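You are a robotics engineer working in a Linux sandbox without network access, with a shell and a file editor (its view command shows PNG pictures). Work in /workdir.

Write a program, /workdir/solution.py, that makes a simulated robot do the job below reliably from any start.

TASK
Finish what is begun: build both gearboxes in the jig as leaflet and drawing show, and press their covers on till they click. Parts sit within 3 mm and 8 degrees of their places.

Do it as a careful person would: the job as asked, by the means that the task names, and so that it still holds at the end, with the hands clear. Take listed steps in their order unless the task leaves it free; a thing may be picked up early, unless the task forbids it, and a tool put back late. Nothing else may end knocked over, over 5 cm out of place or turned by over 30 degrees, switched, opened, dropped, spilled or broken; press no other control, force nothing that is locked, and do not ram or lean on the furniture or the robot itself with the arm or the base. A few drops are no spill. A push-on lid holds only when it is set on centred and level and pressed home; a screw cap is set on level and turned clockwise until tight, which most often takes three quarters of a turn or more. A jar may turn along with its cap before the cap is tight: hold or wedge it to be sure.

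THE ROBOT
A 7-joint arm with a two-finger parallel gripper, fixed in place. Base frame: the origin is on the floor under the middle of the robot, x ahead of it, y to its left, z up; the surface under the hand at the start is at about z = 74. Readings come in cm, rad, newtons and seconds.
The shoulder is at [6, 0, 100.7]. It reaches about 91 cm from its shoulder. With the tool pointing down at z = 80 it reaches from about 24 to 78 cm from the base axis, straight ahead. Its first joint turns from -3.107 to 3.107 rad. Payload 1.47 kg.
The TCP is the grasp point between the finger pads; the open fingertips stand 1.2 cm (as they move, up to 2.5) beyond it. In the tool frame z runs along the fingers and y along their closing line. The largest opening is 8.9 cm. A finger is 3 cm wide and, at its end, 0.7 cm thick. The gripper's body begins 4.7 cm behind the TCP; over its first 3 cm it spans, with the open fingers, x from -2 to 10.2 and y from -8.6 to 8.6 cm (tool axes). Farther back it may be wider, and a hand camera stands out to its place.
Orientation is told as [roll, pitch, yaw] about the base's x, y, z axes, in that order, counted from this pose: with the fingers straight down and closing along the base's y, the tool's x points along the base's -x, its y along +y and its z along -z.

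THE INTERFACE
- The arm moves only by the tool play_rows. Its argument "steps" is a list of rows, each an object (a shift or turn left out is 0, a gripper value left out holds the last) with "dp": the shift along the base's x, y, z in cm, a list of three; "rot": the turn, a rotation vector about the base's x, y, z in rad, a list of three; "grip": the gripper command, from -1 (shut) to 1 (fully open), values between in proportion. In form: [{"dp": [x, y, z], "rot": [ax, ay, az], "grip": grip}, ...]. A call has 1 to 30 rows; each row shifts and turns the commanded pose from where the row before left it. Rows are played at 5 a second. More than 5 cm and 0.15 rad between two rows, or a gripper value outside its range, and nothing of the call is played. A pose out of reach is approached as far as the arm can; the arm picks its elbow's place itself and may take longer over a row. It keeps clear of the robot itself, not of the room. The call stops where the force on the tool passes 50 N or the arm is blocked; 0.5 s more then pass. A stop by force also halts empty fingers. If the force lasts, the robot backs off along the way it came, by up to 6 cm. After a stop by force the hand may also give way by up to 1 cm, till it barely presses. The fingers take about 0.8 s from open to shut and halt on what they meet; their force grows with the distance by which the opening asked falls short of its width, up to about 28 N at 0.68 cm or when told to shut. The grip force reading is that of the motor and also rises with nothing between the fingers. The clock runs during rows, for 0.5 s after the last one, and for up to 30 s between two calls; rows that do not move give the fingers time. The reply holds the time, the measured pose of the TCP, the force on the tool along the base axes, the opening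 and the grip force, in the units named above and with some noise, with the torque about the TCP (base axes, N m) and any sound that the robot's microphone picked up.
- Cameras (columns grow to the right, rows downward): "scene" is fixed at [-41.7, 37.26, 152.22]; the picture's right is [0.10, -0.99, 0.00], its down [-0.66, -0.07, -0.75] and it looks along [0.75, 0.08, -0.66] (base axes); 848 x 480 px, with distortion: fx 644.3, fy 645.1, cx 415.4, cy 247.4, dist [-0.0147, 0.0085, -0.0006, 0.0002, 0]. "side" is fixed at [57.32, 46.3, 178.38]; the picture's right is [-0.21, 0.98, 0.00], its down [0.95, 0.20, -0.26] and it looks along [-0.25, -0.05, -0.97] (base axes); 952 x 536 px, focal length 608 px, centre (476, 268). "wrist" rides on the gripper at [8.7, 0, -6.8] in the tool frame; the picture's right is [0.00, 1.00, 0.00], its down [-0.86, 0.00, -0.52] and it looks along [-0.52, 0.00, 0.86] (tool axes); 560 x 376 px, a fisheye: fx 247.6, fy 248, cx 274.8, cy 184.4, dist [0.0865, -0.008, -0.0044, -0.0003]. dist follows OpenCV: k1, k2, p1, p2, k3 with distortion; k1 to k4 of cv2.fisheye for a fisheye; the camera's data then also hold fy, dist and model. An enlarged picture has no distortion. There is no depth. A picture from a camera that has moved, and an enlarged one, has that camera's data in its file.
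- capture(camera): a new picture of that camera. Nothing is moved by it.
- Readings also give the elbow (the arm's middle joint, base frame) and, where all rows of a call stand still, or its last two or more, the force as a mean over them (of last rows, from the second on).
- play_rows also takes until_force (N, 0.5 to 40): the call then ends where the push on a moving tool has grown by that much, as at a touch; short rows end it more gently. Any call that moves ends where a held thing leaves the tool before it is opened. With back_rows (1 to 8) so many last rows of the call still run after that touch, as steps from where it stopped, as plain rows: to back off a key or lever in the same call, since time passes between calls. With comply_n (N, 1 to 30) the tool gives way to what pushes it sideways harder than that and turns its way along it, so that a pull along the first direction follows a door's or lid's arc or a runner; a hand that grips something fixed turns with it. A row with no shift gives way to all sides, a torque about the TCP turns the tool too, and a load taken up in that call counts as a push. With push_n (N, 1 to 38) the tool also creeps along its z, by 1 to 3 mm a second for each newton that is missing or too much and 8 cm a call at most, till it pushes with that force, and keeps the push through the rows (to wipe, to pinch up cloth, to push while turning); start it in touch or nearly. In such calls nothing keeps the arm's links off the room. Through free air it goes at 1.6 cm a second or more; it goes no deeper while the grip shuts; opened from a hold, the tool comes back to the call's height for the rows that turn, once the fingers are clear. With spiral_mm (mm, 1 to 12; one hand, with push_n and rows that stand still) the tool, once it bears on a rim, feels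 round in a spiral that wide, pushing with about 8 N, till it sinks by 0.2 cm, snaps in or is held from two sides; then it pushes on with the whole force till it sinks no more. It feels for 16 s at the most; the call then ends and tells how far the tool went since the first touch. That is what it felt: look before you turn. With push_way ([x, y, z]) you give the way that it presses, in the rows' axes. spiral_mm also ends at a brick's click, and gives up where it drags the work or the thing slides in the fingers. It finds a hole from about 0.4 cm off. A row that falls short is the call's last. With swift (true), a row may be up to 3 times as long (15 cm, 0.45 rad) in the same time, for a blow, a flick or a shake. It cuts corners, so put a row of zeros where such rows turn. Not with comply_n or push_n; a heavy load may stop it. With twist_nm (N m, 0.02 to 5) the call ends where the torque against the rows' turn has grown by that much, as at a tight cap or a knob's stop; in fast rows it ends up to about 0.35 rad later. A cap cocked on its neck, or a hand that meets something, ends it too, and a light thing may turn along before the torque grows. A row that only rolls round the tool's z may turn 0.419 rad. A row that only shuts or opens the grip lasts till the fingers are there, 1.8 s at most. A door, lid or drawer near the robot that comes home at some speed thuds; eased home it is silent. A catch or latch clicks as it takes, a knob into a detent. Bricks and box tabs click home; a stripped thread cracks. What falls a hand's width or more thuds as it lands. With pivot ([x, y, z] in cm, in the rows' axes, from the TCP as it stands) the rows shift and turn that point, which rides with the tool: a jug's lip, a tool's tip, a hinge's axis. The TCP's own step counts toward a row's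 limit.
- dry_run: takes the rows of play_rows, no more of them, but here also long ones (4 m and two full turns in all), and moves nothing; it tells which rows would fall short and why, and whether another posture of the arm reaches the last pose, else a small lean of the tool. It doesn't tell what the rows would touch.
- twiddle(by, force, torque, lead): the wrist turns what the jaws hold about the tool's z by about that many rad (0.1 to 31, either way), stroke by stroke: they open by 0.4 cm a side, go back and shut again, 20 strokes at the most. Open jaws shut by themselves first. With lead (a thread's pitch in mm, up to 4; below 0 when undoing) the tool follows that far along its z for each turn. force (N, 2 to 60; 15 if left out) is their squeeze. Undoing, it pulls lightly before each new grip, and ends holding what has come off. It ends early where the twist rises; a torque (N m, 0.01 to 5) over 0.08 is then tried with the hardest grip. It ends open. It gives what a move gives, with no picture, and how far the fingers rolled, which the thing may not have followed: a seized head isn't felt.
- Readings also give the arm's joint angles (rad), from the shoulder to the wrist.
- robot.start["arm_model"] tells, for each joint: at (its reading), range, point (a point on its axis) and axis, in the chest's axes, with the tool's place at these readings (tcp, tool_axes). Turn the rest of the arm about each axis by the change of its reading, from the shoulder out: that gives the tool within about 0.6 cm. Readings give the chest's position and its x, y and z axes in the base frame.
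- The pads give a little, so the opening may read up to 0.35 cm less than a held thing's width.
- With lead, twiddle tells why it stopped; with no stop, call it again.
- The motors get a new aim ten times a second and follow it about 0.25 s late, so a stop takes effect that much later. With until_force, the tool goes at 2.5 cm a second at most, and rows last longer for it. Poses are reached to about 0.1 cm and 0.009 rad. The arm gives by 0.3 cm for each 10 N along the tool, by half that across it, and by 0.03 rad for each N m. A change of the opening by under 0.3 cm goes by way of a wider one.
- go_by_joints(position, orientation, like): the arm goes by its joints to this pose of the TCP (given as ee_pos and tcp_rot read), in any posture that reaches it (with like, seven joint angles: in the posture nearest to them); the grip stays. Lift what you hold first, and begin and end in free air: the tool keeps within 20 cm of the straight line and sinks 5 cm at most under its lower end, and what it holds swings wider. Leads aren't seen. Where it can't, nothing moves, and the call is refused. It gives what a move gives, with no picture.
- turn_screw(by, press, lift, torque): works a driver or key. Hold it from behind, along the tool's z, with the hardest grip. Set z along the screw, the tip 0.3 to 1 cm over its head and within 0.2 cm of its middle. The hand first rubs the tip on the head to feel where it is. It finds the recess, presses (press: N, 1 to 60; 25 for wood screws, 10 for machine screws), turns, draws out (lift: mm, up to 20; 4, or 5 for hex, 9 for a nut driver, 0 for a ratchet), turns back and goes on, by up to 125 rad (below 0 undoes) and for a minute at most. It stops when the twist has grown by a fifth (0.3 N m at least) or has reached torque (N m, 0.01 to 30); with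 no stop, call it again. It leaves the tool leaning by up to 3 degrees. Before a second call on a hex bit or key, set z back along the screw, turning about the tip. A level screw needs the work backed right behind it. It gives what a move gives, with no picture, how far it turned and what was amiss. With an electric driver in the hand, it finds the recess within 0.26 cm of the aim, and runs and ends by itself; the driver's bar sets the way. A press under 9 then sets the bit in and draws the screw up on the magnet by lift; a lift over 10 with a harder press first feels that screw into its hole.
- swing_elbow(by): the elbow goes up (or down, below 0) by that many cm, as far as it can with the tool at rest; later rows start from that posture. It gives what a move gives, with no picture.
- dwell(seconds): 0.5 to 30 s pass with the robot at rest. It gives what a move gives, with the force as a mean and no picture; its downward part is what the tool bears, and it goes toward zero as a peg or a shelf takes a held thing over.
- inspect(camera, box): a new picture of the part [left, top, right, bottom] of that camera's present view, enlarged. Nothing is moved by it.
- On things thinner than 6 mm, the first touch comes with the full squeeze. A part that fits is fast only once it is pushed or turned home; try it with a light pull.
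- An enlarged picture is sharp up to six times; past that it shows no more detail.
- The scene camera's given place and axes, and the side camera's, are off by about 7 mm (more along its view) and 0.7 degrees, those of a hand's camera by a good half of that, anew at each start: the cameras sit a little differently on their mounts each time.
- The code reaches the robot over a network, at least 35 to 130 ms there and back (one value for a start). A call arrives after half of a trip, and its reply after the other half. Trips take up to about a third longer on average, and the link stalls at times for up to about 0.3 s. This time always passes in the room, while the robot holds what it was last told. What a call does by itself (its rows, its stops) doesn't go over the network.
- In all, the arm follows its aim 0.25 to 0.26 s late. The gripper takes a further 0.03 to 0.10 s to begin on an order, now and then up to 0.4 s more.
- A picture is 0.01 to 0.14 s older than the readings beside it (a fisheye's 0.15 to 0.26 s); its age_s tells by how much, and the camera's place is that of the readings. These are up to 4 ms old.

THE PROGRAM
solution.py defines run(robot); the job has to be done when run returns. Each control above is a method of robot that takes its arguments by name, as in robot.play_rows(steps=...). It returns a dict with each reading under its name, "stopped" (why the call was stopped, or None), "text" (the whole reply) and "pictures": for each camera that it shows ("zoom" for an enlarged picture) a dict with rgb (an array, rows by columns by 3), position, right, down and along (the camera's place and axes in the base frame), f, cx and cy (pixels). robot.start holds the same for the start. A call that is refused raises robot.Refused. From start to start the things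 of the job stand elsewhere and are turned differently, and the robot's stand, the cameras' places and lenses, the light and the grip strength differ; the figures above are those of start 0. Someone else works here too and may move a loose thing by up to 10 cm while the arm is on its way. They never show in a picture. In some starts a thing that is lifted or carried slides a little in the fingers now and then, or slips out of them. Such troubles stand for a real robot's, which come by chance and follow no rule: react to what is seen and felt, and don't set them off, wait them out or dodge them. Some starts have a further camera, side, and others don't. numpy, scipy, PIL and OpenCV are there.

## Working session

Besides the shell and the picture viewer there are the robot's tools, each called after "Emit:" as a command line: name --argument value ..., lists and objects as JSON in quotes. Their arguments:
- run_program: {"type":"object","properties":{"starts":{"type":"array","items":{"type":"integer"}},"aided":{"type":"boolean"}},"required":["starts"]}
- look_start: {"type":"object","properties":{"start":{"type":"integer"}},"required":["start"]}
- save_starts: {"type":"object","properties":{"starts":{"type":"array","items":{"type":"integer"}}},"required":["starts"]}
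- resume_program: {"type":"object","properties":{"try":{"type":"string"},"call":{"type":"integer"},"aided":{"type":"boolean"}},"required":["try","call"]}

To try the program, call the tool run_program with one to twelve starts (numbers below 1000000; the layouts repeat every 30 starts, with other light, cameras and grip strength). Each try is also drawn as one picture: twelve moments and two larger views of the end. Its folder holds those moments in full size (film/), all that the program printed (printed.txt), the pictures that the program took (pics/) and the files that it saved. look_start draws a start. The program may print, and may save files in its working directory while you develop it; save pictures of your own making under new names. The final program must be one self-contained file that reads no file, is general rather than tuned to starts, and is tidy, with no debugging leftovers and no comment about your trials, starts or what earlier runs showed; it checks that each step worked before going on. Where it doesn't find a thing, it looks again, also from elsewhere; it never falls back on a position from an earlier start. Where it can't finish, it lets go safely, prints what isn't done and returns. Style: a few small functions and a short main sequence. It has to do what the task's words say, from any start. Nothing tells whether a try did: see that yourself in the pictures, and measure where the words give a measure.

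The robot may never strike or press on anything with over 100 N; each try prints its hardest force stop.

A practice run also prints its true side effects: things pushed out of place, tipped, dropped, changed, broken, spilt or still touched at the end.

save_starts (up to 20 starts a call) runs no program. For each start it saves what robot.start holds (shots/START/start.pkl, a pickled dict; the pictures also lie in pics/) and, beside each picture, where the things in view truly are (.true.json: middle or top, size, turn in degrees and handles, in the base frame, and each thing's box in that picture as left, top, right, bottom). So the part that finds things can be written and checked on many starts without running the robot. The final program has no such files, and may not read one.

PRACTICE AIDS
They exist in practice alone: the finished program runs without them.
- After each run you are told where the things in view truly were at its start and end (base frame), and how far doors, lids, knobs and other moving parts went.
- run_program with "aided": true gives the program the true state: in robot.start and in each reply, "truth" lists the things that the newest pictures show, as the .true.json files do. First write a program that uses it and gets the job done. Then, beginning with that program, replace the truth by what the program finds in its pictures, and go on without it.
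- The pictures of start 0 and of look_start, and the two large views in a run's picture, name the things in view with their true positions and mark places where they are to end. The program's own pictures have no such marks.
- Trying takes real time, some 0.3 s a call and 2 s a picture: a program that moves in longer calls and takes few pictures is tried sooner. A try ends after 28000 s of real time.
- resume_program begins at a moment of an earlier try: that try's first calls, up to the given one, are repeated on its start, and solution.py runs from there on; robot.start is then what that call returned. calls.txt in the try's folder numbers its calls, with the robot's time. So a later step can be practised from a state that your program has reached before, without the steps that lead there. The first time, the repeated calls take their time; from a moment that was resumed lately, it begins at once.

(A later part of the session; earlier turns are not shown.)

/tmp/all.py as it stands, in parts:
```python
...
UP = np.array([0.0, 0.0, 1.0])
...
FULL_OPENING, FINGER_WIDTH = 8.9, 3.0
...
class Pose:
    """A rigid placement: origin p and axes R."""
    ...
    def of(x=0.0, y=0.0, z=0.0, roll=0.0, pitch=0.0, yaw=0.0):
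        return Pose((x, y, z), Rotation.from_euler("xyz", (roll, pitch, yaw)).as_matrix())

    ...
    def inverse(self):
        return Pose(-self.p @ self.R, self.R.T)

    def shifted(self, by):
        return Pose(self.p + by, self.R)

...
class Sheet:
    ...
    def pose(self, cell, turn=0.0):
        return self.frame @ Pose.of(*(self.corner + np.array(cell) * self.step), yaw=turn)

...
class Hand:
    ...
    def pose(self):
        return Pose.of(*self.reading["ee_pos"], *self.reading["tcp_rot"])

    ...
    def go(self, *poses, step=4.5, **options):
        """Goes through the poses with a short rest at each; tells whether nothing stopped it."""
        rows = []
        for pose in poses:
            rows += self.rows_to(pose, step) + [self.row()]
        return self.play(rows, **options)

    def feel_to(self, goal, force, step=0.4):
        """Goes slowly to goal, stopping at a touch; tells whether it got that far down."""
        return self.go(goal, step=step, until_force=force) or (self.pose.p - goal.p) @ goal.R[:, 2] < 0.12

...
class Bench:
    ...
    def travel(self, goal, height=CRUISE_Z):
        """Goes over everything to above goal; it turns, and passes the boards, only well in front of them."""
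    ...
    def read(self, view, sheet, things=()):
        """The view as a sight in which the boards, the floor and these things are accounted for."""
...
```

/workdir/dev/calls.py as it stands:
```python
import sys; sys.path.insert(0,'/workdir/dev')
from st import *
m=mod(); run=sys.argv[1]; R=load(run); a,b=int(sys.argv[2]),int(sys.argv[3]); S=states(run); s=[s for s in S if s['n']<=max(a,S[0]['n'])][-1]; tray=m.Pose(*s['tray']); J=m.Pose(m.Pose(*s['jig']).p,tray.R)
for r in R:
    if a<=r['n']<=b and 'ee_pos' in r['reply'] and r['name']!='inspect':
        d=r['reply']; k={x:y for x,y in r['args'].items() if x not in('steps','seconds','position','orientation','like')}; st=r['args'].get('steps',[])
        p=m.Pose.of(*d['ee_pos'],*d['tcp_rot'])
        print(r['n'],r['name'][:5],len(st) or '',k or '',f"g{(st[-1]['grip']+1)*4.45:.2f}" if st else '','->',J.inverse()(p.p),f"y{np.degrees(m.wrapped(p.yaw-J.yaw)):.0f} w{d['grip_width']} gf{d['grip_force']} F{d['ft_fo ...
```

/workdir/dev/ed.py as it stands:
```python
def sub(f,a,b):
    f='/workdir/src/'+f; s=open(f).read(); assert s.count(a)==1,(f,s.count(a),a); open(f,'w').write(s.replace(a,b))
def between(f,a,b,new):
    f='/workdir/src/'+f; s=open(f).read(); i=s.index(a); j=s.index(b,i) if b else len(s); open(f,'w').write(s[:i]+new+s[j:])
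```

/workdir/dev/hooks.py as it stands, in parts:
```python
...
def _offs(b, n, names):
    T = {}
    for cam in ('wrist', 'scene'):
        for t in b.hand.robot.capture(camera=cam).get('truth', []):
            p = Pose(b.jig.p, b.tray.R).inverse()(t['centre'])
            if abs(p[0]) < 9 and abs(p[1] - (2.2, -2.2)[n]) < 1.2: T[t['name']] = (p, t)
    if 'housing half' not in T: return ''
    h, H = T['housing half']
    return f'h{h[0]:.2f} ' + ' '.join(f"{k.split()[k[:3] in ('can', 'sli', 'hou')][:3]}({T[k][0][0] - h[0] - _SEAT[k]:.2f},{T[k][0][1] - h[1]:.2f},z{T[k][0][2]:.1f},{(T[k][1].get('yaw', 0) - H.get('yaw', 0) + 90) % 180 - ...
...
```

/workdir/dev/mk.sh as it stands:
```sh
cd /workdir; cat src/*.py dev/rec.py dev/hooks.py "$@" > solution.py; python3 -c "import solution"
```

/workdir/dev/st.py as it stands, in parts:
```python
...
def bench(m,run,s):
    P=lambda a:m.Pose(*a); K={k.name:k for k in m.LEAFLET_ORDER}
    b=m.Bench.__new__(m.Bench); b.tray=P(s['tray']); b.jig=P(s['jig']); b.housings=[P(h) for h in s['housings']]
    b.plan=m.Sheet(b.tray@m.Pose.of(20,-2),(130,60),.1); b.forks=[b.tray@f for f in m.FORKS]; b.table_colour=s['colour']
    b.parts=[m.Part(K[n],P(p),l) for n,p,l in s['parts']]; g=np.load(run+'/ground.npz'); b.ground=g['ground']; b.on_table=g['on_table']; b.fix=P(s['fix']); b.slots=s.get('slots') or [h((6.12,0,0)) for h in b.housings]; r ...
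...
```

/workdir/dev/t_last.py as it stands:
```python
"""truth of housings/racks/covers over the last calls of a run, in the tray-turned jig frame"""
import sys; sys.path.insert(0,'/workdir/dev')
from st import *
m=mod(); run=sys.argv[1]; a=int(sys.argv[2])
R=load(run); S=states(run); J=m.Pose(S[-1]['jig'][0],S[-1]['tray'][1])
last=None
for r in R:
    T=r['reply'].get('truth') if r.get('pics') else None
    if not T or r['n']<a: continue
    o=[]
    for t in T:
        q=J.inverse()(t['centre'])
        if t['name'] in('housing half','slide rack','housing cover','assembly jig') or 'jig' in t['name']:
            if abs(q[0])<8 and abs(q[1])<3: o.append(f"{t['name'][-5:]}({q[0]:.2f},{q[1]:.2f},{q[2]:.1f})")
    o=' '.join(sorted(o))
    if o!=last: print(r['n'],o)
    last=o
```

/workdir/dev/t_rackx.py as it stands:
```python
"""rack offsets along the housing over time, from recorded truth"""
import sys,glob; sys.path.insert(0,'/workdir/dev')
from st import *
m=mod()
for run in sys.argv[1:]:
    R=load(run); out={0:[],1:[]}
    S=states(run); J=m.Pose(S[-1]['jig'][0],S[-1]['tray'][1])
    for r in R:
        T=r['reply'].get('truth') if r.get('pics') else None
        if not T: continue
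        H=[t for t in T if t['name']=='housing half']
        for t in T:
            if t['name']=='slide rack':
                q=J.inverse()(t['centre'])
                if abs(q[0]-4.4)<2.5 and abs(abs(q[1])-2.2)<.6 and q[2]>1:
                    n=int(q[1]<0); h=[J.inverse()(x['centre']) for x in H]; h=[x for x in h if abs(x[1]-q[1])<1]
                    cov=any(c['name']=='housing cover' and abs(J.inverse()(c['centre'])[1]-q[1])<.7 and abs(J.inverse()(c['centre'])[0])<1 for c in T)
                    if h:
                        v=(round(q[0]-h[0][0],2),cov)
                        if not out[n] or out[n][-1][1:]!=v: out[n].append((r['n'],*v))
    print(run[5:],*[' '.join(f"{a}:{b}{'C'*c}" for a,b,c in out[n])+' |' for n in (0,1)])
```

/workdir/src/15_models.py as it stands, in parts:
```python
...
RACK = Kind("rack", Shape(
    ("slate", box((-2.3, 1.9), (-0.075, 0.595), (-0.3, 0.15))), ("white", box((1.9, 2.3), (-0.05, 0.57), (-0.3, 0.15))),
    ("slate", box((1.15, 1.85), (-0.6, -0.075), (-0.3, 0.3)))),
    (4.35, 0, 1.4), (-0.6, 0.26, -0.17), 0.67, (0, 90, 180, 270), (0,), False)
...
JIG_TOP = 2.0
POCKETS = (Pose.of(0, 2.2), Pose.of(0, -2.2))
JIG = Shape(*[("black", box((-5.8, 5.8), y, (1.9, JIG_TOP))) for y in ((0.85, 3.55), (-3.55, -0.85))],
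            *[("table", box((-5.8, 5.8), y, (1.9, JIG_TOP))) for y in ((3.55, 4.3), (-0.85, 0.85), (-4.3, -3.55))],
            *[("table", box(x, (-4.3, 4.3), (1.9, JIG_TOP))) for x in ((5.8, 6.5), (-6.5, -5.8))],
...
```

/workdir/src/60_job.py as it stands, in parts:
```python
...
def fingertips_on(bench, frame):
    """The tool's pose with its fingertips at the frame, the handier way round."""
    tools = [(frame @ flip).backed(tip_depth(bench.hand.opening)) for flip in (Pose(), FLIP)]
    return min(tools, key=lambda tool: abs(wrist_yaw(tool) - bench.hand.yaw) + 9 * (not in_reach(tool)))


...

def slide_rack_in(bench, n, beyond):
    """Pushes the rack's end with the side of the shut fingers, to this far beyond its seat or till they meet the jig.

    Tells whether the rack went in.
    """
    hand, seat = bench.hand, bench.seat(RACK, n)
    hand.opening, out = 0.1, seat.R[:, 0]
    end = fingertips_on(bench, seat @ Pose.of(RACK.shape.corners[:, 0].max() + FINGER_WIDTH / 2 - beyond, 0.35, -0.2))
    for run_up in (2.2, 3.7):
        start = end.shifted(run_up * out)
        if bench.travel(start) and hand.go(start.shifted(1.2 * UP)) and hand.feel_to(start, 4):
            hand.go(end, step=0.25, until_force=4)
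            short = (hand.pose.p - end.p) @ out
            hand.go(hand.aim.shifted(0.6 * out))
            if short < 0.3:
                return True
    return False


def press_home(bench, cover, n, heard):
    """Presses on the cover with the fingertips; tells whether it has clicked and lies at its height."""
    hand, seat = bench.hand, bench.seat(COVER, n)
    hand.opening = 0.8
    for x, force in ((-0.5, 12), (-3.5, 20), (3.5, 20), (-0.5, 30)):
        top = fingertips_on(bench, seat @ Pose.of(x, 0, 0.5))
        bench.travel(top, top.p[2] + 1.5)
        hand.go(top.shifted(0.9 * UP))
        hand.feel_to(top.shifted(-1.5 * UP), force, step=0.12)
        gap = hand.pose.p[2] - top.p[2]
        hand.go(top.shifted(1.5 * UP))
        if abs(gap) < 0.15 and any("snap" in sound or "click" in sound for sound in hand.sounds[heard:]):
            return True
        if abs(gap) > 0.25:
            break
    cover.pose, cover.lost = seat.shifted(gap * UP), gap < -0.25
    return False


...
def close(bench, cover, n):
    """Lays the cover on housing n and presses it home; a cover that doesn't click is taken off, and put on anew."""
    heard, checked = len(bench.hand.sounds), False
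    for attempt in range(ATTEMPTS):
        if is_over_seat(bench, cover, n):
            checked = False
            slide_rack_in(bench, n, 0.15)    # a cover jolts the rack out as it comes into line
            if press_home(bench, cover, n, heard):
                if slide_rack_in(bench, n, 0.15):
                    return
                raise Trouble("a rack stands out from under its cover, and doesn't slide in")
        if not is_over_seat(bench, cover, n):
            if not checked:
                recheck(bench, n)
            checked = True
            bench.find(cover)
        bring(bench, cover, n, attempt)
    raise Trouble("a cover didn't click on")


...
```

```bash
cd /workdir; python3 - <<'EOF'
import sys; sys.path.insert(0,'dev')
from ed import *
between('60_job.py','def slide_rack_in(','def press_home(','''def slide_rack_in(bench, n, beyond):
    """Pushes the rack's end with the side of the shut fingers, to this far beyond its seat or till they meet the jig.

    Tells whether the rack went in.
    """
    hand, seat = bench.hand, bench.seat(RACK, n)
    hand.opening, out = 0.1, seat.R[:, 0]
    home = fingertips_on(bench, seat @ Pose.of(RACK.shape.corners[:, 0].max() + FINGER_WIDTH / 2, 0.35, -0.2))
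    for run_up in (2.1, 3.6):
        start = home.shifted(run_up * out)
        if bench.travel(start) and hand.go(start.shifted(1.2 * UP)) and hand.feel_to(start, 4):
            if hand.go(home.shifted(0.4 * out), step=0.25, until_force=4):
                hand.go(home.shifted(-beyond * out), step=0.1, until_force=4)
            short = (hand.pose.p - home.p) @ out
            hand.go(hand.aim.shifted(0.6 * out))
            if short < 0.25:
                return True
    return False


''')
sub('60_job.py','slide_rack_in(bench, n, 0.15)    # a cover','slide_rack_in(bench, n, POCKET_PLAY)    # a cover')
sub('60_job.py','if slide_rack_in(bench, n, 0.15):','if slide_rack_in(bench, n, POCKET_PLAY):')
sub('15_models.py','POCKETS = (Pose.of(0, 2.2), Pose.of(0, -2.2))\n','POCKETS = (Pose.of(0, 2.2), Pose.of(0, -2.2))\nPOCKET_PLAY = 0.5                  # how far a housing can slide along its pocket\n')
s=open('dev/hooks.py').read()
s=s.replace("abs(p[1] - (2.2, -2.2)[n]) < 1.2","abs(p[1] - Pose(b.jig.p, b.tray.R).inverse()(b.housings[n].p)[1]) < 1.2")
open('dev/hooks.py','w').write(s)
EOF
bash dev/mk.sh; awk 'length>120' src/*.py
```

```text
(no output)
```

Emit:
run_program --starts '[56,59,63,62]' --aided true

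```text
start 56: the program ran to its end; ended at 1293 s after 846 calls; force stops 0; side effects: none; picture: runs/030_start56/film.png
truly, at the start (base frame, cm): housing half middle [50.1, 30.2, 75.4], turned -45.0 degrees; can motor middle [46.8, 21.4, 74.8], turned -39.0 degrees; crown wheel middle [33.0, 52.7, 75.6], turned -45.0 degrees; stop pawl middle [36.1, 49.6, 75.5], turned -45.0 degrees; step wheel middle [39.3, 46.4, 75.6], turned -45.0 degrees; cam wheel middle [42.4, 43.3, 75.6], turned -45.0 degrees; slide rack middle [40.5, 27.0, 74.3], turned -13.0 degrees; housing half middle [47.0, 27.1, 75.4], turned -45.0 degrees; can motor middle [28.9, 28.0, 74.8], turned 96.0 degrees; crown wheel middle [29.5, 49.1, 75.6], turned -45.0 degrees; stop pawl middle [32.6, 46.0, 75.5], turned -45.0 degrees; step wheel middle [35.7, 42.9, 75.6], turned -45.0 degrees; cam wheel middle [38.8, 39.8, 75.6], turned -45.0 degrees; slide rack middle [72.8, 12.8, 74.3], turned -134.0 degrees; housing cover middle [40.7, 15.0, 74.5], turned -11.0 degrees; housing cover middle [60.5, 28.7, 74.5], turned 127.0 degrees
truly, at the end (base frame, cm): housing half middle [50.2, 30.2, 75.4], turned -45.0 degrees; can motor middle [44.3, 29.8, 75.9], turned -45.0 degrees; crown wheel middle [49.0, 31.4, 75.8], turned -45.0 degrees; stop pawl middle [47.2, 26.9, 75.7], turned -45.0 degrees; step wheel middle [49.7, 30.8, 75.8], turned -45.0 degrees; cam wheel middle [48.0, 26.2, 75.8], turned -45.0 degrees; slide rack middle [50.0, 24.0, 75.4], turned -45.0 degrees; housing half middle [47.0, 27.1, 75.4], turned -45.0 degrees; can motor middle [47.5, 32.9, 75.9], turned -45.0 degrees; crown wheel middle [45.8, 28.3, 75.8], turned -45.0 degrees; stop pawl middle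 [50.4, 30.1, 75.7], turned -45.0 degrees; step wheel middle [46.6, 27.7, 75.8], turned -45.0 degrees; cam wheel middle [51.1, 29.3, 75.8], turned -45.0 degrees; slide rack middle [53.2, 27.2, 75.4], turned -45.0 degrees; housing cover middle [50.2, 30.2, 76.5], turned -45.0 degrees; housing cover middle [47.0, 27.1, 76.5], turned -45.0 degrees
Both gearboxes are built, and their covers have clicked on.

start 59: the program ran to its end; ended at 1326 s after 853 calls; force stops 0; side effects: none; picture: runs/030_start59/film.png
truly, at the start (base frame, cm): housing half middle [50.1, 37.2, 75.4], turned -45.0 degrees; can motor middle [46.2, 53.9, 74.8], turned -104.0 degrees; crown wheel middle [33.0, 59.7, 75.6], turned -45.0 degrees; stop pawl middle [36.1, 56.6, 75.5], turned -45.0 degrees; step wheel middle [39.3, 53.5, 75.6], turned -45.0 degrees; cam wheel middle [42.4, 50.4, 75.6], turned -45.0 degrees; slide rack middle [35.0, 28.5, 74.3], turned 13.0 degrees; housing half middle [47.0, 34.1, 75.4], turned -45.0 degrees; can motor middle [56.2, 39.0, 74.8], turned -124.0 degrees; crown wheel middle [29.5, 56.2, 75.6], turned -45.0 degrees; stop pawl middle [32.6, 53.1, 75.5], turned -45.0 degrees; step wheel middle [35.7, 50.0, 75.6], turned -45.0 degrees; cam wheel middle [38.8, 46.9, 75.6], turned -45.0 degrees; slide rack middle [73.1, 19.9, 74.3], turned -116.0 degrees; housing cover middle [53.6, 21.6, 74.5], turned 71.0 degrees; housing cover middle [66.0, 28.6, 74.5], turned 88.0 degrees
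truly, at the end (base frame, cm): housing half middle [50.0, 37.4, 75.4], turned -45.0 degrees; can motor middle [47.3, 40.1, 75.9], turned -45.0 degrees; crown wheel middle [48.8, 38.6, 75.8], turned 133.0 degrees; stop pawl middle [50.1, 37.1, 75.7], turned -45.0 degrees; slide rack middle [52.9, 34.3, 75.4], turned -45.0 degrees; housing half middle [47.1, 34.1, 75.4], turned -45.0 degrees; can motor middle [44.4, 36.8, 75.9], turned -45.0 degrees; stop pawl middle [47.3, 33.9, 75.7], turned -45.0 degrees; cam wheel middle [47.9, 33.2, 75.8], turned -45.0 degrees; slide rack middle [49.9, 31.0, 75.4], turned -46.0 degrees; housing cover middle [50.0, 37.4, 76.5], turned -45.0 degrees; housing cover middle [47.1, 34.1, 76.5], turned -45.0 degrees; gearbox drawing middle [85.5, 36.4, 87.3], turned -47.0 degrees; gearbox leaflet middle [51.8, 71.1, 87.3], turned -48.0 degrees
Both gearboxes are built, and their covers have clicked on.

start 63: the program ran to its end; ended at 1245 s after 800 calls; force stops 0; side effects: none; picture: runs/030_start63/film.png
truly, at the start (base frame, cm): housing half middle [46.8, -9.1, 75.4], turned -90.0 degrees; can motor middle [39.8, 10.6, 74.8], turned 126.0 degrees; crown wheel middle [50.6, 18.9, 75.6], turned -90.0 degrees; stop pawl middle [50.6, 14.5, 75.5], turned -90.0 degrees; step wheel middle [50.6, 10.1, 75.6], turned -90.0 degrees; cam wheel middle [50.6, 5.7, 75.6], turned -90.0 degrees; slide rack middle [39.9, -33.9, 74.3], turned -178.0 degrees; housing half middle [42.4, -9.1, 75.4], turned -90.0 degrees; can motor middle [50.9, 0.2, 74.8], turned -122.0 degrees; crown wheel middle [45.6, 18.9, 75.6], turned -90.0 degrees; stop pawl middle [45.6, 14.5, 75.5], turned -90.0 degrees; step wheel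 middle [45.6, 10.1, 75.6], turned -90.0 degrees; cam wheel middle [45.6, 5.7, 75.6], turned -90.0 degrees; slide rack middle [34.3, -25.7, 74.3], turned 5.0 degrees; housing cover middle [32.2, -15.4, 74.5], turned 125.0 degrees; housing cover middle [35.7, 1.4, 74.5], turned 63.0 degrees
truly, at the end (base frame, cm): housing half middle [46.9, -9.0, 75.4], turned -90.0 degrees; can motor middle [46.9, -5.1, 75.9], turned -89.0 degrees; crown wheel middle [46.9, -7.3, 75.8], turned -90.0 degrees; stop pawl middle [42.5, -9.4, 75.7], turned -90.0 degrees; step wheel middle [42.5, -8.5, 75.8], turned -90.0 degrees; cam wheel middle [42.5, -10.4, 75.8], turned -90.0 degrees; slide rack middle [46.7, -13.4, 75.4], turned -92.0 degrees; housing half middle [42.5, -9.2, 75.4], turned -90.0 degrees; can motor middle [42.5, -5.4, 75.9], turned -90.0 degrees; crown wheel middle [42.5, -7.5, 75.8], turned -90.0 degrees; stop pawl middle [46.9, -9.3, 75.7], turned -90.0 degrees; step wheel middle [46.9, -8.3, 75.8], turned -90.0 degrees; cam wheel middle [46.9, -10.3, 75.8], turned -89.0 degrees; slide rack middle [42.5, -13.4, 75.4], turned -90.0 degrees; housing cover middle [42.5, -9.2, 76.5], turned -90.0 degrees; housing cover middle [46.9, -9.0, 76.5], turned -89.0 degrees
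Both gearboxes are built, and their covers have clicked on.

start 62: the program ran to its end; ended at 1271 s after 863 calls; force stops 0; side effects: none; picture: runs/030_start62/film.png
truly, at the start (base frame, cm): housing half middle [43.0, 37.2, 75.4], turned -45.0 degrees; can motor middle [23.2, 30.1, 74.8], turned -24.0 degrees; crown wheel middle [26.0, 59.7, 75.6], turned -45.0 degrees; stop pawl middle [29.1, 56.6, 75.5], turned -45.0 degrees; step wheel middle [32.2, 53.5, 75.6], turned -45.0 degrees; cam wheel middle [35.3, 50.4, 75.6], turned -45.0 degrees; slide rack middle [47.0, 41.3, 74.3], turned 100.0 degrees; housing half middle [39.9, 34.1, 75.4], turned -45.0 degrees; can motor middle [30.8, 40.5, 74.8], turned -40.0 degrees; crown wheel middle [22.4, 56.2, 75.6], turned -45.0 degrees; stop pawl middle [25.5, 53.1, 75.5], turned -45.0 degrees; step wheel middle [28.6, 50.0, 75.6], turned -45.0 degrees; cam wheel middle [31.8, 46.9, 75.6], turned -45.0 degrees; slide rack middle [29.9, 34.3, 74.3], turned -164.0 degrees; housing cover middle [53.8, 10.4, 74.5], turned -111.0 degrees; housing cover middle [43.5, 15.4, 74.5], turned 16.0 degrees
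truly, at the end (base frame, cm): housing half middle [43.0, 37.4, 75.4], turned -45.0 degrees; can motor middle [40.3, 40.1, 75.9], turned -44.0 degrees; crown wheel middle [41.8, 38.6, 75.8], turned -45.0 degrees; stop pawl middle [43.2, 37.2, 75.7], turned -45.0 degrees; step wheel middle [42.5, 37.9, 75.8], turned -45.0 degrees; cam wheel middle [40.8, 33.4, 75.8], turned -45.0 degrees; slide rack middle [43.0, 31.1, 75.4], turned -44.0 degrees; housing half middle [39.9, 34.3, 75.4], turned -45.0 degrees; can motor middle [37.2, 36.9, 75.9], turned -45.0 degrees; crown wheel middle [38.7, 35.5, 75.8], turned -45.0 degrees; stop pawl middle [40.1, 34.1, 75.7], turned -45.0 degrees; step wheel middle [39.3, 34.8, 75.8], turned -45.0 degrees; cam wheel middle [43.9, 36.5, 75.8], turned -45.0 degrees; slide rack middle [46.0, 34.1, 75.4], turned -44.0 degrees; housing cover middle [39.9, 34.3, 76.5], turned -45.0 degrees; housing cover middle [43.0, 37.4, 76.5], turned -45.0 degrees
Both gearboxes are built, and their covers have clicked on.
```

```bash
cd /workdir; python3 dev/brief.py runs/030_*; grep "SLID\|SLIDE FAILED" runs/030_*/log.txt | cut -c6-; python3 dev/t_rackx.py runs/030_*
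```

```text
== 030_start56 [846 1293s] end 182 Both gearboxes are built, and their covers have clicked on.
    moto1 112:NONE 112:sweep 125:stage | crow1 260:hi0.17 269:sqT | rack1 609:NONE 609:sweep | cove0 716:touch 730:touch | cove1 810:touch 825:touch 831:touch 839:touch
== 030_start59 [853 1326s] end 193 Both gearboxes are built, and their covers have clicked on.
    moto0 73:stage | moto1 145:PICK FAILED 154:NONE 154:sweep 167:stage | crow0 249:NONE 249:sweep 253:sweep 278:stage | cove0 747:touch
== 030_start62 [863 1271s] end 143 Both gearboxes are built, and their covers have clicked on.
    moto1 112:stage | crow0 226:hi0.16 235:sqT | cove0 731:ERR0.4 757:touch 763:touch 771:touch | cove1 842:touch 856:touch
== 030_start63 [800 1245s] end 144 Both gearboxes are built, and their covers have clicked on.
    moto0 78:stage | moto1 138:stage | cove0 666:touch 672:touch 680:touch | cove1 742:touch 765:SETTLE 770:touch 779:touch 785:touch 793:touch
030_start56/log.txt:[719 1106s]   SLID 0 0.5 h0.24 rac(0.00,-0.07,z1.4,0d) cov(-0.07,-0.07,z2.6,0d) => h0.24 rac(0.00,-0.07,z1.4,0d)
030_start56/log.txt:[733 1123s]   SLID 0 0.5 h0.24 rac(-0.07,0.00,z1.4,0d) cov(0.00,0.00,z2.5,0d) => h0.24 rac(-0.07,0.00,z1.4,0d)
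030_start56/log.txt:[828 1269s]   SLID 1 0.5 h0.17 rac(0.07,0.00,z1.4,0d) cov(0.00,0.00,z2.5,-1d) => h0.17 rac(0.00,-0.07,z1.4,-1d)
030_start56/log.txt:[842 1287s]   SLID 1 0.5 h0.17 rac(0.00,-0.07,z1.4,0d) cov(0.00,0.00,z2.5,0d) => h0.17 rac(0.00,-0.07,z1.4,0d)
030_start59/log.txt:[750 1178s]   SLID 0 0.5 h0.12 rac(0.07,-0.14,z1.4,0d) cov(0.00,0.00,z2.6,0d) => h0.12 rac(-0.14,-0.07,z1.4,0d)
030_start59/log.txt:[764 1196s]   SLID 0 0.5 h0.05 rac(-0.07,-0.14,z1.4,0d) cov(0.00,0.00,z2.5,0d) => h-0.16 rac(-0.07,-0.14,z1.4,0d)
030_start59/log.txt:[835 1303s]   SLID 1 0.5 h0.27 rac(0.00,-0.21,z1.4,0d) cov(0.00,0.00,z2.6,0d) => h0.13 rac(-0.14,-0.21,z1.4,0d)
030_start59/log.txt:[849 1320s]   SLID 1 0.5 h0.20 rac(-0.07,-0.14,z1.4,-1d) cov(0.00,0.00,z2.5,0d) => h0.13 rac(-0.14,-0.21,z1.4,-1d)
030_start62/log.txt:[760 1111s]   SLID 0 0.5 h0.17 rac(0.22,-0.14,z1.4,-1d) cov(0.00,0.00,z2.5,-1d) => h0.03 rac(0.14,-0.07,z1.4,1d)
030_start62/log.txt:[774 1128s]   SLID 0 0.5 h0.03 rac(0.14,-0.21,z1.4,1d) cov(0.00,0.00,z2.5,0d) => h0.03 rac(0.14,-0.21,z1.4,1d)
030_start62/log.txt:[845 1248s]   SLID 1 0.5 h0.10 rac(0.22,-0.14,z1.4,0d) cov(0.00,0.00,z2.6,0d) => h0.10 rac(0.07,-0.14,z1.4,0d)
030_start62/log.txt:[859 1265s]   SLID 1 0.5 h0.03 rac(0.14,-0.07,z1.4,1d) cov(0.00,0.00,z2.5,0d) => h0.03 rac(0.14,-0.07,z1.4,1d)
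030_start63/log.txt:[669 1060s]   SLID 0 0.5 h0.33 rac(0.09,0.00,z1.4,1d) cov(0.00,0.00,z2.5,0d) => h0.23 rac(-0.11,0.00,z1.4,0d)
030_start63/log.txt:[683 1078s]   SLID 0 0.5 h0.23 rac(-0.11,0.00,z1.4,0d) cov(0.00,0.00,z2.5,0d) => h0.23 rac(-0.11,0.00,z1.4,0d)
030_start63/log.txt:[782 1221s]   SLID 1 0.5 h0.23 rac(0.09,-0.10,z1.4,-4d) cov(0.00,0.00,z2.5,0d) => h0.03 rac(0.09,-0.10,z1.4,-3d)
030_start63/log.txt:[796 1239s]   SLID 1 0.5 h0.03 rac(0.09,-0.20,z1.4,-2d) cov(0.00,0.00,z2.5,1d) => h0.03 rac(0.09,-0.20,z1.4,-2d)
030_start56 594:4.31 710:4.31C 724:4.24C | 643:4.45 760:4.31 819:4.38C 827:4.31C |
030_start59 633:4.38 741:4.38C 749:4.17C 755:4.24C | 673:4.31 791:4.38 826:4.31C 834:4.17C 840:4.24C 848:4.17C |
030_start62 640:4.38 751:4.53C 759:4.45C | 683:4.38 836:4.53C 844:4.38C 850:4.45C |
030_start63 595:4.3 773:4.4C | 558:4.3 660:4.4C 668:4.2C |
```

```bash
cd /workdir; python3 dev/calls.py runs/030_start62 753 773 | cut -c1-170; python3 dev/calls.py runs/030_start63 758 795 | cut -c1-170; grep -n "PICK FAILED" -B8 -A8 runs/030_start59/log.txt | cut -c1-220
```

```text
753 play_ 6  g0.10 -> [10.56  2.77  6.09] y-180 w0.01 gf21.5 F[-0.5, 0.0, 0.5] 
754 play_ 2  g0.10 -> [10.55  2.85  4.61] y-180 w0.01 gf21.1 F[-0.4, 0.2, 0.1] 
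755 play_ 4 {'until_force': 4} g0.10 -> [10.37  2.77  3.51] y-180 w0.01 gf20.9 F[-0.4, -0.9, 0.5] 
756 play_ 8 {'until_force': 4} g0.10 -> [8.68 2.66 3.65] y-180 w0.01 gf21.5 F[-0.7, 0.3, -0.5] 
757 play_ 10 {'until_force': 4} g0.10 -> [8.29 2.65 3.71] y-180 w0.01 gf21.1 F[0.6, -0.6, -0.5] stopped in row 9: the force on the tool changed by
758 play_ 2  g0.10 -> [8.87 2.6  3.6 ] y-180 w0.01 gf21.4 F[-0.2, 0.0, -0.5] 
761 play_ 6  g0.80 -> [-0.28  2.41  6.82] y-180 w0.79 gf0.1 F[-0.8, -0.2, -0.4] 
762 play_ 2  g0.80 -> [-0.19  2.29  6.18] y-180 w0.79 gf0.1 F[0.1, -0.2, -0.1] 
763 play_ 21 {'until_force': 12} g0.80 -> [-0.28  2.43  5.49] y-180 w0.79 gf0.0 F[-0.2, 0.7, 2.4] stopped in row 13: the force on the tool changed b
764 play_ 2  g0.80 -> [-0.26  2.21  6.91] y180 w0.79 gf0.0 F[0.2, -0.1, -0.3] 
767 play_ 6  g0.10 -> [10.64  2.53  6.16] y180 w0.0 gf21.5 F[-0.5, 0.0, -0.5] 
768 play_ 2  g0.10 -> [10.72  2.41  4.58] y180 w0.0 gf21.0 F[0.4, 0.3, 0.3] 
769 play_ 4 {'until_force': 4} g0.10 -> [10.56  2.47  3.59] y180 w0.0 gf20.8 F[-0.4, 0.8, -0.1] 
770 play_ 8 {'until_force': 4} g0.10 -> [8.72 2.5  3.6 ] y180 w0.0 gf20.9 F[-0.1, 0.0, 0.8] 
771 play_ 10 {'until_force': 4} g0.10 -> [8.25 2.48 3.63] y180 w0.0 gf20.9 F[0.0, 0.0, 0.0] stopped in row 10: the force on the tool changed b
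772 play_ 2  g0.10 -> [8.85 2.46 3.62] y180 w0.0 gf21.1 F[0.3, -0.1, -0.7] 
758 play_ 4  g2.10 -> [-0.07  2.37  5.57] y-180 w2.6 gf13.1 F[-1.8, 10.7, 0.9] 
759 play_ 4  g2.10 -> [-0.06  2.33  5.62] y-180 w2.6 gf12.8 F[-0.2, 9.6, -1.3] 
760 play_ 4  g2.10 -> [-0.06  2.37  5.61] y-180 w2.6 gf12.3 F[-2.0, 9.5, 1.2] 
761 play_ 4  g2.10 -> [-0.06  2.38  5.59] y-180 w2.6 gf12.0 F[-2.3, 10.6, 2.5] 
762 play_ 4  g2.10 -> [-0.05  2.38  5.59] y-180 w2.6 gf12.3 F[-2.2, 10.6, 2.7] 
763 play_ 4  g2.10 -> [-0.04  2.39  5.62] y-180 w2.6 gf12.5 F[-1.7, 11.8, 1.8] 
764 play_ 4  g2.10 -> [-0.01  2.43  5.73] y-180 w2.6 gf12.0 F[-3.3, 11.0, 5.1] 
765 play_ 4  g2.10 -> [0.61 2.4  5.76] y180 w2.1 gf0.1 F[0.8, 0.7, 0.6] stopped in row 3: the held thing left the tool; th
766 play_ 4 {'until_force': 5} g2.10 -> [-0.26  2.36  5.99] y180 w2.1 gf0.1 F[0.8, 0.0, 0.9] 
767 play_ 4  g2.10 -> [-0.27  2.38  5.73] y180 w2.1 gf0.1 F[-0.4, 0.3, -0.3] 
768 play_ 4  g2.10 -> [-0.19  2.41  5.61] y-180 w2.1 gf0.1 F[-0.5, 0.4, 0.9] 
769 play_ 4  g2.10 -> [-0.27  2.39  5.61] y-180 w2.1 gf0.0 F[-0.2, -0.6, 1.5] 
770 play_ 4 {'until_force': 5} g2.10 -> [-0.28  2.42  5.53] y-180 w2.1 gf0.0 F[0.1, 0.0, 0.6] stopped in row 3: the force on the tool changed by
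771 play_ 3  g3.20 -> [-0.28  2.42  5.53] y-180 w3.19 gf0.1 F[0.4, 0.5, 0.1] 
772 play_ 4  g3.20 -> [-0.2   2.39  6.95] y-180 w3.19 gf0.0 F[-0.3, 1.1, 0.1] 
775 play_ 6  g0.10 -> [10.8   2.49  6.35] y-180 w0.0 gf22.2 F[-0.7, 0.6, 0.3] 
776 play_ 2  g0.10 -> [10.65  2.56  4.81] y-180 w0.0 gf22.8 F[-0.3, 0.0, -0.2] 
777 play_ 4 {'until_force': 4} g0.10 -> [10.61  2.61  3.65] y-180 w0.0 gf23.1 F[0.8, 0.1, -0.4] 
778 play_ 8 {'until_force': 4} g0.10 -> [8.99 2.58 3.59] y-180 w0.0 gf22.6 F[-0.4, 0.5, -0.6] 
779 play_ 10 {'until_force': 4} g0.10 -> [8.24 2.58 3.65] y180 w0.0 gf22.5 F[0.3, -0.7, 0.0] stopped in row 10: the force on the tool changed b
780 play_ 2  g0.10 -> [8.85 2.57 3.65] y180 w0.0 gf22.8 F[0.4, -0.9, 0.4] 
783 play_ 6  g0.80 -> [-0.14  2.36  6.95] y-180 w0.78 gf0.1 F[-0.1, 0.6, 0.0] 
784 play_ 2  g0.80 -> [-0.17  2.35  6.32] y-180 w0.78 gf0.0 F[1.2, -0.4, 0.0] 
785 play_ 21 {'until_force': 12} g0.80 -> [-0.18  2.48  5.5 ] y-180 w0.78 gf0.0 F[-0.2, 1.7, 2.9] stopped in row 12: the force on the tool changed b
786 play_ 2  g0.80 -> [-0.24  2.25  6.89] y-180 w0.78 gf0.1 F[-0.2, 0.4, -0.1] 
789 play_ 6  g0.10 -> [10.5   2.56  6.37] y-180 w0.0 gf22.4 F[0.2, 0.0, -0.2] 
790 play_ 2  g0.10 -> [10.53  2.55  4.77] y-180 w0.0 gf22.8 F[0.0, -0.6, 0.1] 
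791 play_ 4 {'until_force': 4} g0.10 -> [10.5   2.55  3.58] y-180 w0.0 gf22.4 F[0.1, -0.1, 0.4] 
792 play_ 8 {'until_force': 4} g0.10 -> [8.88 2.52 3.63] y-180 w0.0 gf23.0 F[0.9, -0.8, 0.0] 
793 play_ 10 {'until_force': 4} g0.10 -> [8.23 2.55 3.64] y-180 w0.0 gf22.7 F[-0.3, -1.4, -0.4] stopped in row 10: the force on the tool changed b
794 play_ 2  g0.10 -> [8.77 2.52 3.63] y-180 w0.0 gf22.7 F[-1.1, -0.5, 0.1] 
7-[73 134s] STAGE motor  w 2.00 pick [-15.57  13.14   0.47] y-59 [ 0. 15.] release [-15.61  -5.95   0.52] y-59 [ 0. 15.] tilt 0
8-[101 180s]   measure motor [-14.47  -7.72   0.73] y-59 tilt 6 like 0.70 1s err 0.1 z0.8 t0
9-[120 211s]   felt motor 0.57
10-[129 220s]   measure motor [-3.48  2.49  1.75] y-0 tilt 3 like 0.65 1s err 0.2 z1.9 t0
11-[129 220s]   housing [0.29 2.41 0.  ] y0 0.0 err [ 0.1  -0.03]
12-[129 220s]   near motor [ 0.11  0.08 -0.1 ] [-2. -1. -0.]
13-[129 220s] install motor 1
14-[138 233s]   measure motor [3.19 7.92 0.68] y-79 tilt 5 like 0.79 1s err 0.2 z0.8 t0
15:[145 249s]   PICK FAILED 2.98 1.94
16-[145 249s]   DROPPED motor [3.17 7.92 0.77] y-79
17-[154 258s]   measure motor NONE 6s
18-[154 258s] SWEEP [26.] 0
19-[158 271s]   EXAMINE lost motor [-6.45 10.05  1.  ] y-83
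20-[167 285s]   measure motor [-6.42 10.15  0.74] y-86 tilt 2 like 0.79 8s err 0.1 z0.8 t0
21-[167 285s] STAGE motor  w 3.30 pick [-6.43 10.19  0.2 ] y5 [0. 0.] release [-11.24  -7.72   0.25] y5 [0. 0.] tilt 0
22-[191 333s]   measure motor [-11.27  -7.7    0.71] y-86 tilt 3 like 0.80 1s err 0.2 z0.8 t0
23-[213 372s]   felt motor 0.6
```

View /workdir/runs/030_start63/film.png

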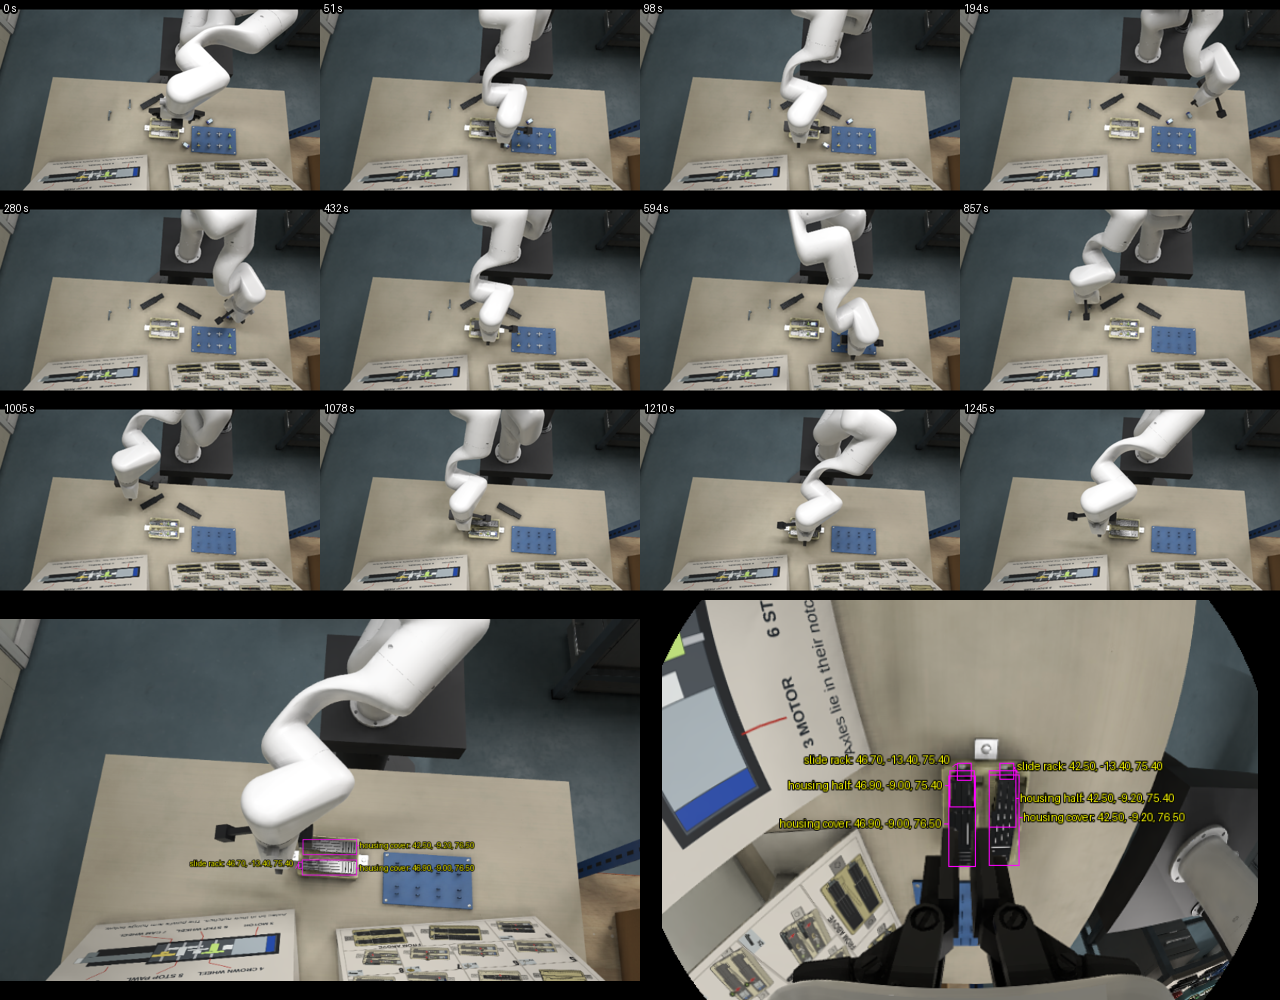

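```bash
cd /workdir; python3 dev/calls.py runs/030_start63 730 766 | cut -c1-170; sed -n '/^\[7[0-9][0-9] /p' runs/030_start63/log.txt | cut -c1-250; python3 dev/t_last.py runs/030_start63 700
```

```text
730 play_ 5  g2.10 -> [-9.91 -9.01  2.87] y-27 w2.6 gf12.8 F[-0.9, 0.8, -0.2] 
731 play_ 4 {'until_force': 15} g2.10 -> [-9.94 -8.97  4.01] y-27 w2.6 gf12.6 F[0.0, 0.1, 0.4] 
732 play_ 27  g2.10 -> [-0.14  2.54  6.46] y-180 w2.6 gf12.6 F[0.2, 0.6, 0.2] 
733 play_ 2  g2.10 -> [-0.09  2.49  6.01] y-180 w2.6 gf13.0 F[0.6, -0.7, -0.1] 
734 play_ 2 {'until_force': 5} g2.10 -> [-0.    2.49  5.9 ] y-180 w2.6 gf13.4 F[0.1, -0.3, 0.1] 
735 play_ 4  g2.10 -> [0.01 2.49 5.7 ] y-180 w2.6 gf12.3 F[-0.1, 0.2, -0.2] 
736 play_ 4  g2.10 -> [-0.01  2.46  5.64] y-180 w2.6 gf12.0 F[-0.9, 0.0, -0.8] 
737 play_ 4  g2.10 -> [-0.11  2.46  5.69] y-180 w2.6 gf11.9 F[0.5, 0.5, 1.0] 
738 play_ 4  g2.10 -> [-0.11  2.42  5.65] y-180 w2.6 gf12.1 F[1.1, -0.3, 0.3] 
739 play_ 4 {'until_force': 5} g2.10 -> [-0.13  2.43  5.26] y-180 w2.6 gf12.4 F[-0.5, 2.8, 2.7] 
740 play_ 2  g2.10 -> [-0.17  2.45  5.27] y-180 w2.6 gf12.1 F[-1.4, 1.3, 3.1] 
741 play_ 4 {'until_force': 5} g2.10 -> [-0.22  2.38  5.16] y-180 w2.6 gf12.6 F[-0.9, 1.4, 0.4] stopped in row 4: the force on the tool changed by
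742 play_ 4 {'until_force': 5} g2.10 -> [-0.18  2.37  5.84] y-180 w2.6 gf12.0 F[0.3, 0.4, -0.8] stopped in row 4: the force on the tool changed by
743 play_ 4  g2.10 -> [-0.22  2.38  5.6 ] y-180 w2.6 gf12.5 F[-0.8, 5.4, 0.8] 
744 play_ 4  g2.10 -> [-0.2   2.38  5.59] y-180 w2.6 gf12.1 F[-1.3, 6.8, 1.0] 
745 play_ 4  g2.10 -> [-0.19  2.39  5.61] y-180 w2.6 gf12.2 F[-1.4, 9.3, 1.5] 
746 play_ 4  g2.10 -> [-0.18  2.39  5.63] y-180 w2.6 gf12.3 F[-1.6, 8.8, 0.4] 
747 play_ 4  g2.10 -> [-0.17  2.4   5.62] y-180 w2.6 gf12.3 F[-1.0, 8.8, 1.8] 
748 play_ 4  g2.10 -> [-0.14  2.38  5.67] y-180 w2.6 gf12.0 F[-0.5, 8.0, 0.8] 
749 play_ 4  g2.10 -> [-0.12  2.39  5.66] y-180 w2.6 gf12.1 F[-1.2, 9.7, 1.3] 
750 play_ 4  g2.10 -> [-0.11  2.38  5.65] y-180 w2.6 gf12.7 F[-2.3, 7.9, 1.8] 
751 play_ 4  g2.10 -> [-0.11  2.38  5.65] y-180 w2.6 gf12.4 F[-0.3, 8.8, 0.3] 
752 play_ 4  g2.10 -> [-0.09  2.39  5.63] y-180 w2.6 gf12.3 F[-1.7, 9.5, 2.4] 
753 play_ 4  g2.10 -> [-0.09  2.38  5.6 ] y180 w2.6 gf12.4 F[-1.8, 10.7, 1.8] 
754 play_ 4  g2.10 -> [-0.09  2.38  5.59] y180 w2.6 gf12.1 F[-2.2, 9.9, 1.5] 
755 play_ 4  g2.10 -> [-0.08  2.37  5.58] y180 w2.6 gf12.0 F[-2.0, 10.6, 2.1] 
756 play_ 4  g2.10 -> [-0.08  2.37  5.56] y180 w2.6 gf12.8 F[-1.6, 9.9, 1.6] 
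757 play_ 4  g2.10 -> [-0.07  2.37  5.59] y-180 w2.6 gf12.4 F[-1.8, 9.3, 0.6] 
758 play_ 4  g2.10 -> [-0.07  2.37  5.57] y-180 w2.6 gf13.1 F[-1.8, 10.7, 0.9] 
759 play_ 4  g2.10 -> [-0.06  2.33  5.62] y-180 w2.6 gf12.8 F[-0.2, 9.6, -1.3] 
760 play_ 4  g2.10 -> [-0.06  2.37  5.61] y-180 w2.6 gf12.3 F[-2.0, 9.5, 1.2] 
761 play_ 4  g2.10 -> [-0.06  2.38  5.59] y-180 w2.6 gf12.0 F[-2.3, 10.6, 2.5] 
762 play_ 4  g2.10 -> [-0.05  2.38  5.59] y-180 w2.6 gf12.3 F[-2.2, 10.6, 2.7] 
763 play_ 4  g2.10 -> [-0.04  2.39  5.62] y-180 w2.6 gf12.5 F[-1.7, 11.8, 1.8] 
764 play_ 4  g2.10 -> [-0.01  2.43  5.73] y-180 w2.6 gf12.0 F[-3.3, 11.0, 5.1] 
765 play_ 4  g2.10 -> [0.61 2.4  5.76] y180 w2.1 gf0.1 F[0.8, 0.7, 0.6] stopped in row 3: the held thing left the tool; th
766 play_ 4 {'until_force': 5} g2.10 -> [-0.26  2.36  5.99] y180 w2.1 gf0.1 F[0.8, 0.0, 0.9] 
[703 1106s]   felt crown wheel 0.0
[707 1112s]   felt motor 0.59
[716 1121s]   housing [-0.32 -2.4   0.  ] y180 0.0 err [-0.01 -0.03]
[725 1133s]   measure cover [10.37  8.72  0.4 ] y-27 tilt 1 like 0.86 2s err 0.1 z0.5 t0
[741 1167s]    # stopped in row 4: the force on the tool changed by as much as was asked; the commanded pose now lies on the row's line, as far along as the tool got  ['heard: snap'] [46.85, -8.75, 79.16] 2.6
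[742 1168s]    # stopped in row 4: the force on the tool changed by as much as was asked; the commanded pose now lies on the row's line, as far along as the tool got  [] [46.84, -8.79, 79.84] 2.6
[765 1200s]    # stopped in row 3: the held thing left the tool; the commanded pose is now the measured one  [] [46.87, -9.58, 79.76] 2.1
[765 1200s]   SETTLE failed [ 0.   -0.53  0.13 -0.01 -0.   -0.  ]
[770 1207s]    # stopped in row 3: the force on the tool changed by as much as was asked; the commanded pose now lies on the row's line, as far along as the tool got  [] [46.89, -8.69, 79.53] 2.1
[779 1220s]    # stopped in row 10: the force on the tool changed by as much as was asked; the commanded pose now lies on the row's line, as far along as the tool got  [] [47.05, -17.21, 77.65] 0.0
[782 1221s]   SLID 1 0.5 h0.23 rac(0.09,-0.10,z1.4,-4d) cov(0.00,0.00,z2.5,0d) => h0.03 rac(0.09,-0.10,z1.4,-3d)
[785 1227s]    # stopped in row 12: the force on the tool changed by as much as was asked; the commanded pose now lies on the row's line, as far along as the tool got  [] [46.95, -8.79, 79.5] 0.78
[786 1228s]   pressed ['heard: snap']
[793 1238s]    # stopped in row 10: the force on the tool changed by as much as was asked; the commanded pose now lies on the row's line, as far along as the tool got  [] [47.02, -17.2, 77.64] 0.0
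[796 1239s]   SLID 1 0.5 h0.03 rac(0.09,-0.20,z1.4,-2d) cov(0.00,0.00,z2.5,1d) => h0.03 rac(0.09,-0.20,z1.4,-2d)
710  half(0.23,-1.97,1.4)  half(0.33,2.43,1.4)  rack(4.43,-1.97,1.4)  rack(4.63,2.33,1.4) cover(0.23,-1.97,2.5)
773  half(0.23,-1.97,1.4)  half(0.23,2.33,1.4)  rack(4.43,-1.97,1.4)  rack(4.63,2.23,1.4) cover(0.23,-1.97,2.5) cover(0.23,2.33,2.5)
781  half(0.03,2.33,1.4)  half(0.23,-1.97,1.4)  rack(4.43,-1.97,1.4)  rack(4.43,2.23,1.4) cover(0.03,2.33,2.5) cover(0.23,-1.97,2.5)
787  half(0.03,2.43,1.4)  half(0.23,-1.97,1.4)  rack(4.43,-1.97,1.4)  rack(4.43,2.23,1.4) cover(0.03,2.43,2.5) cover(0.23,-1.97,2.5)
```

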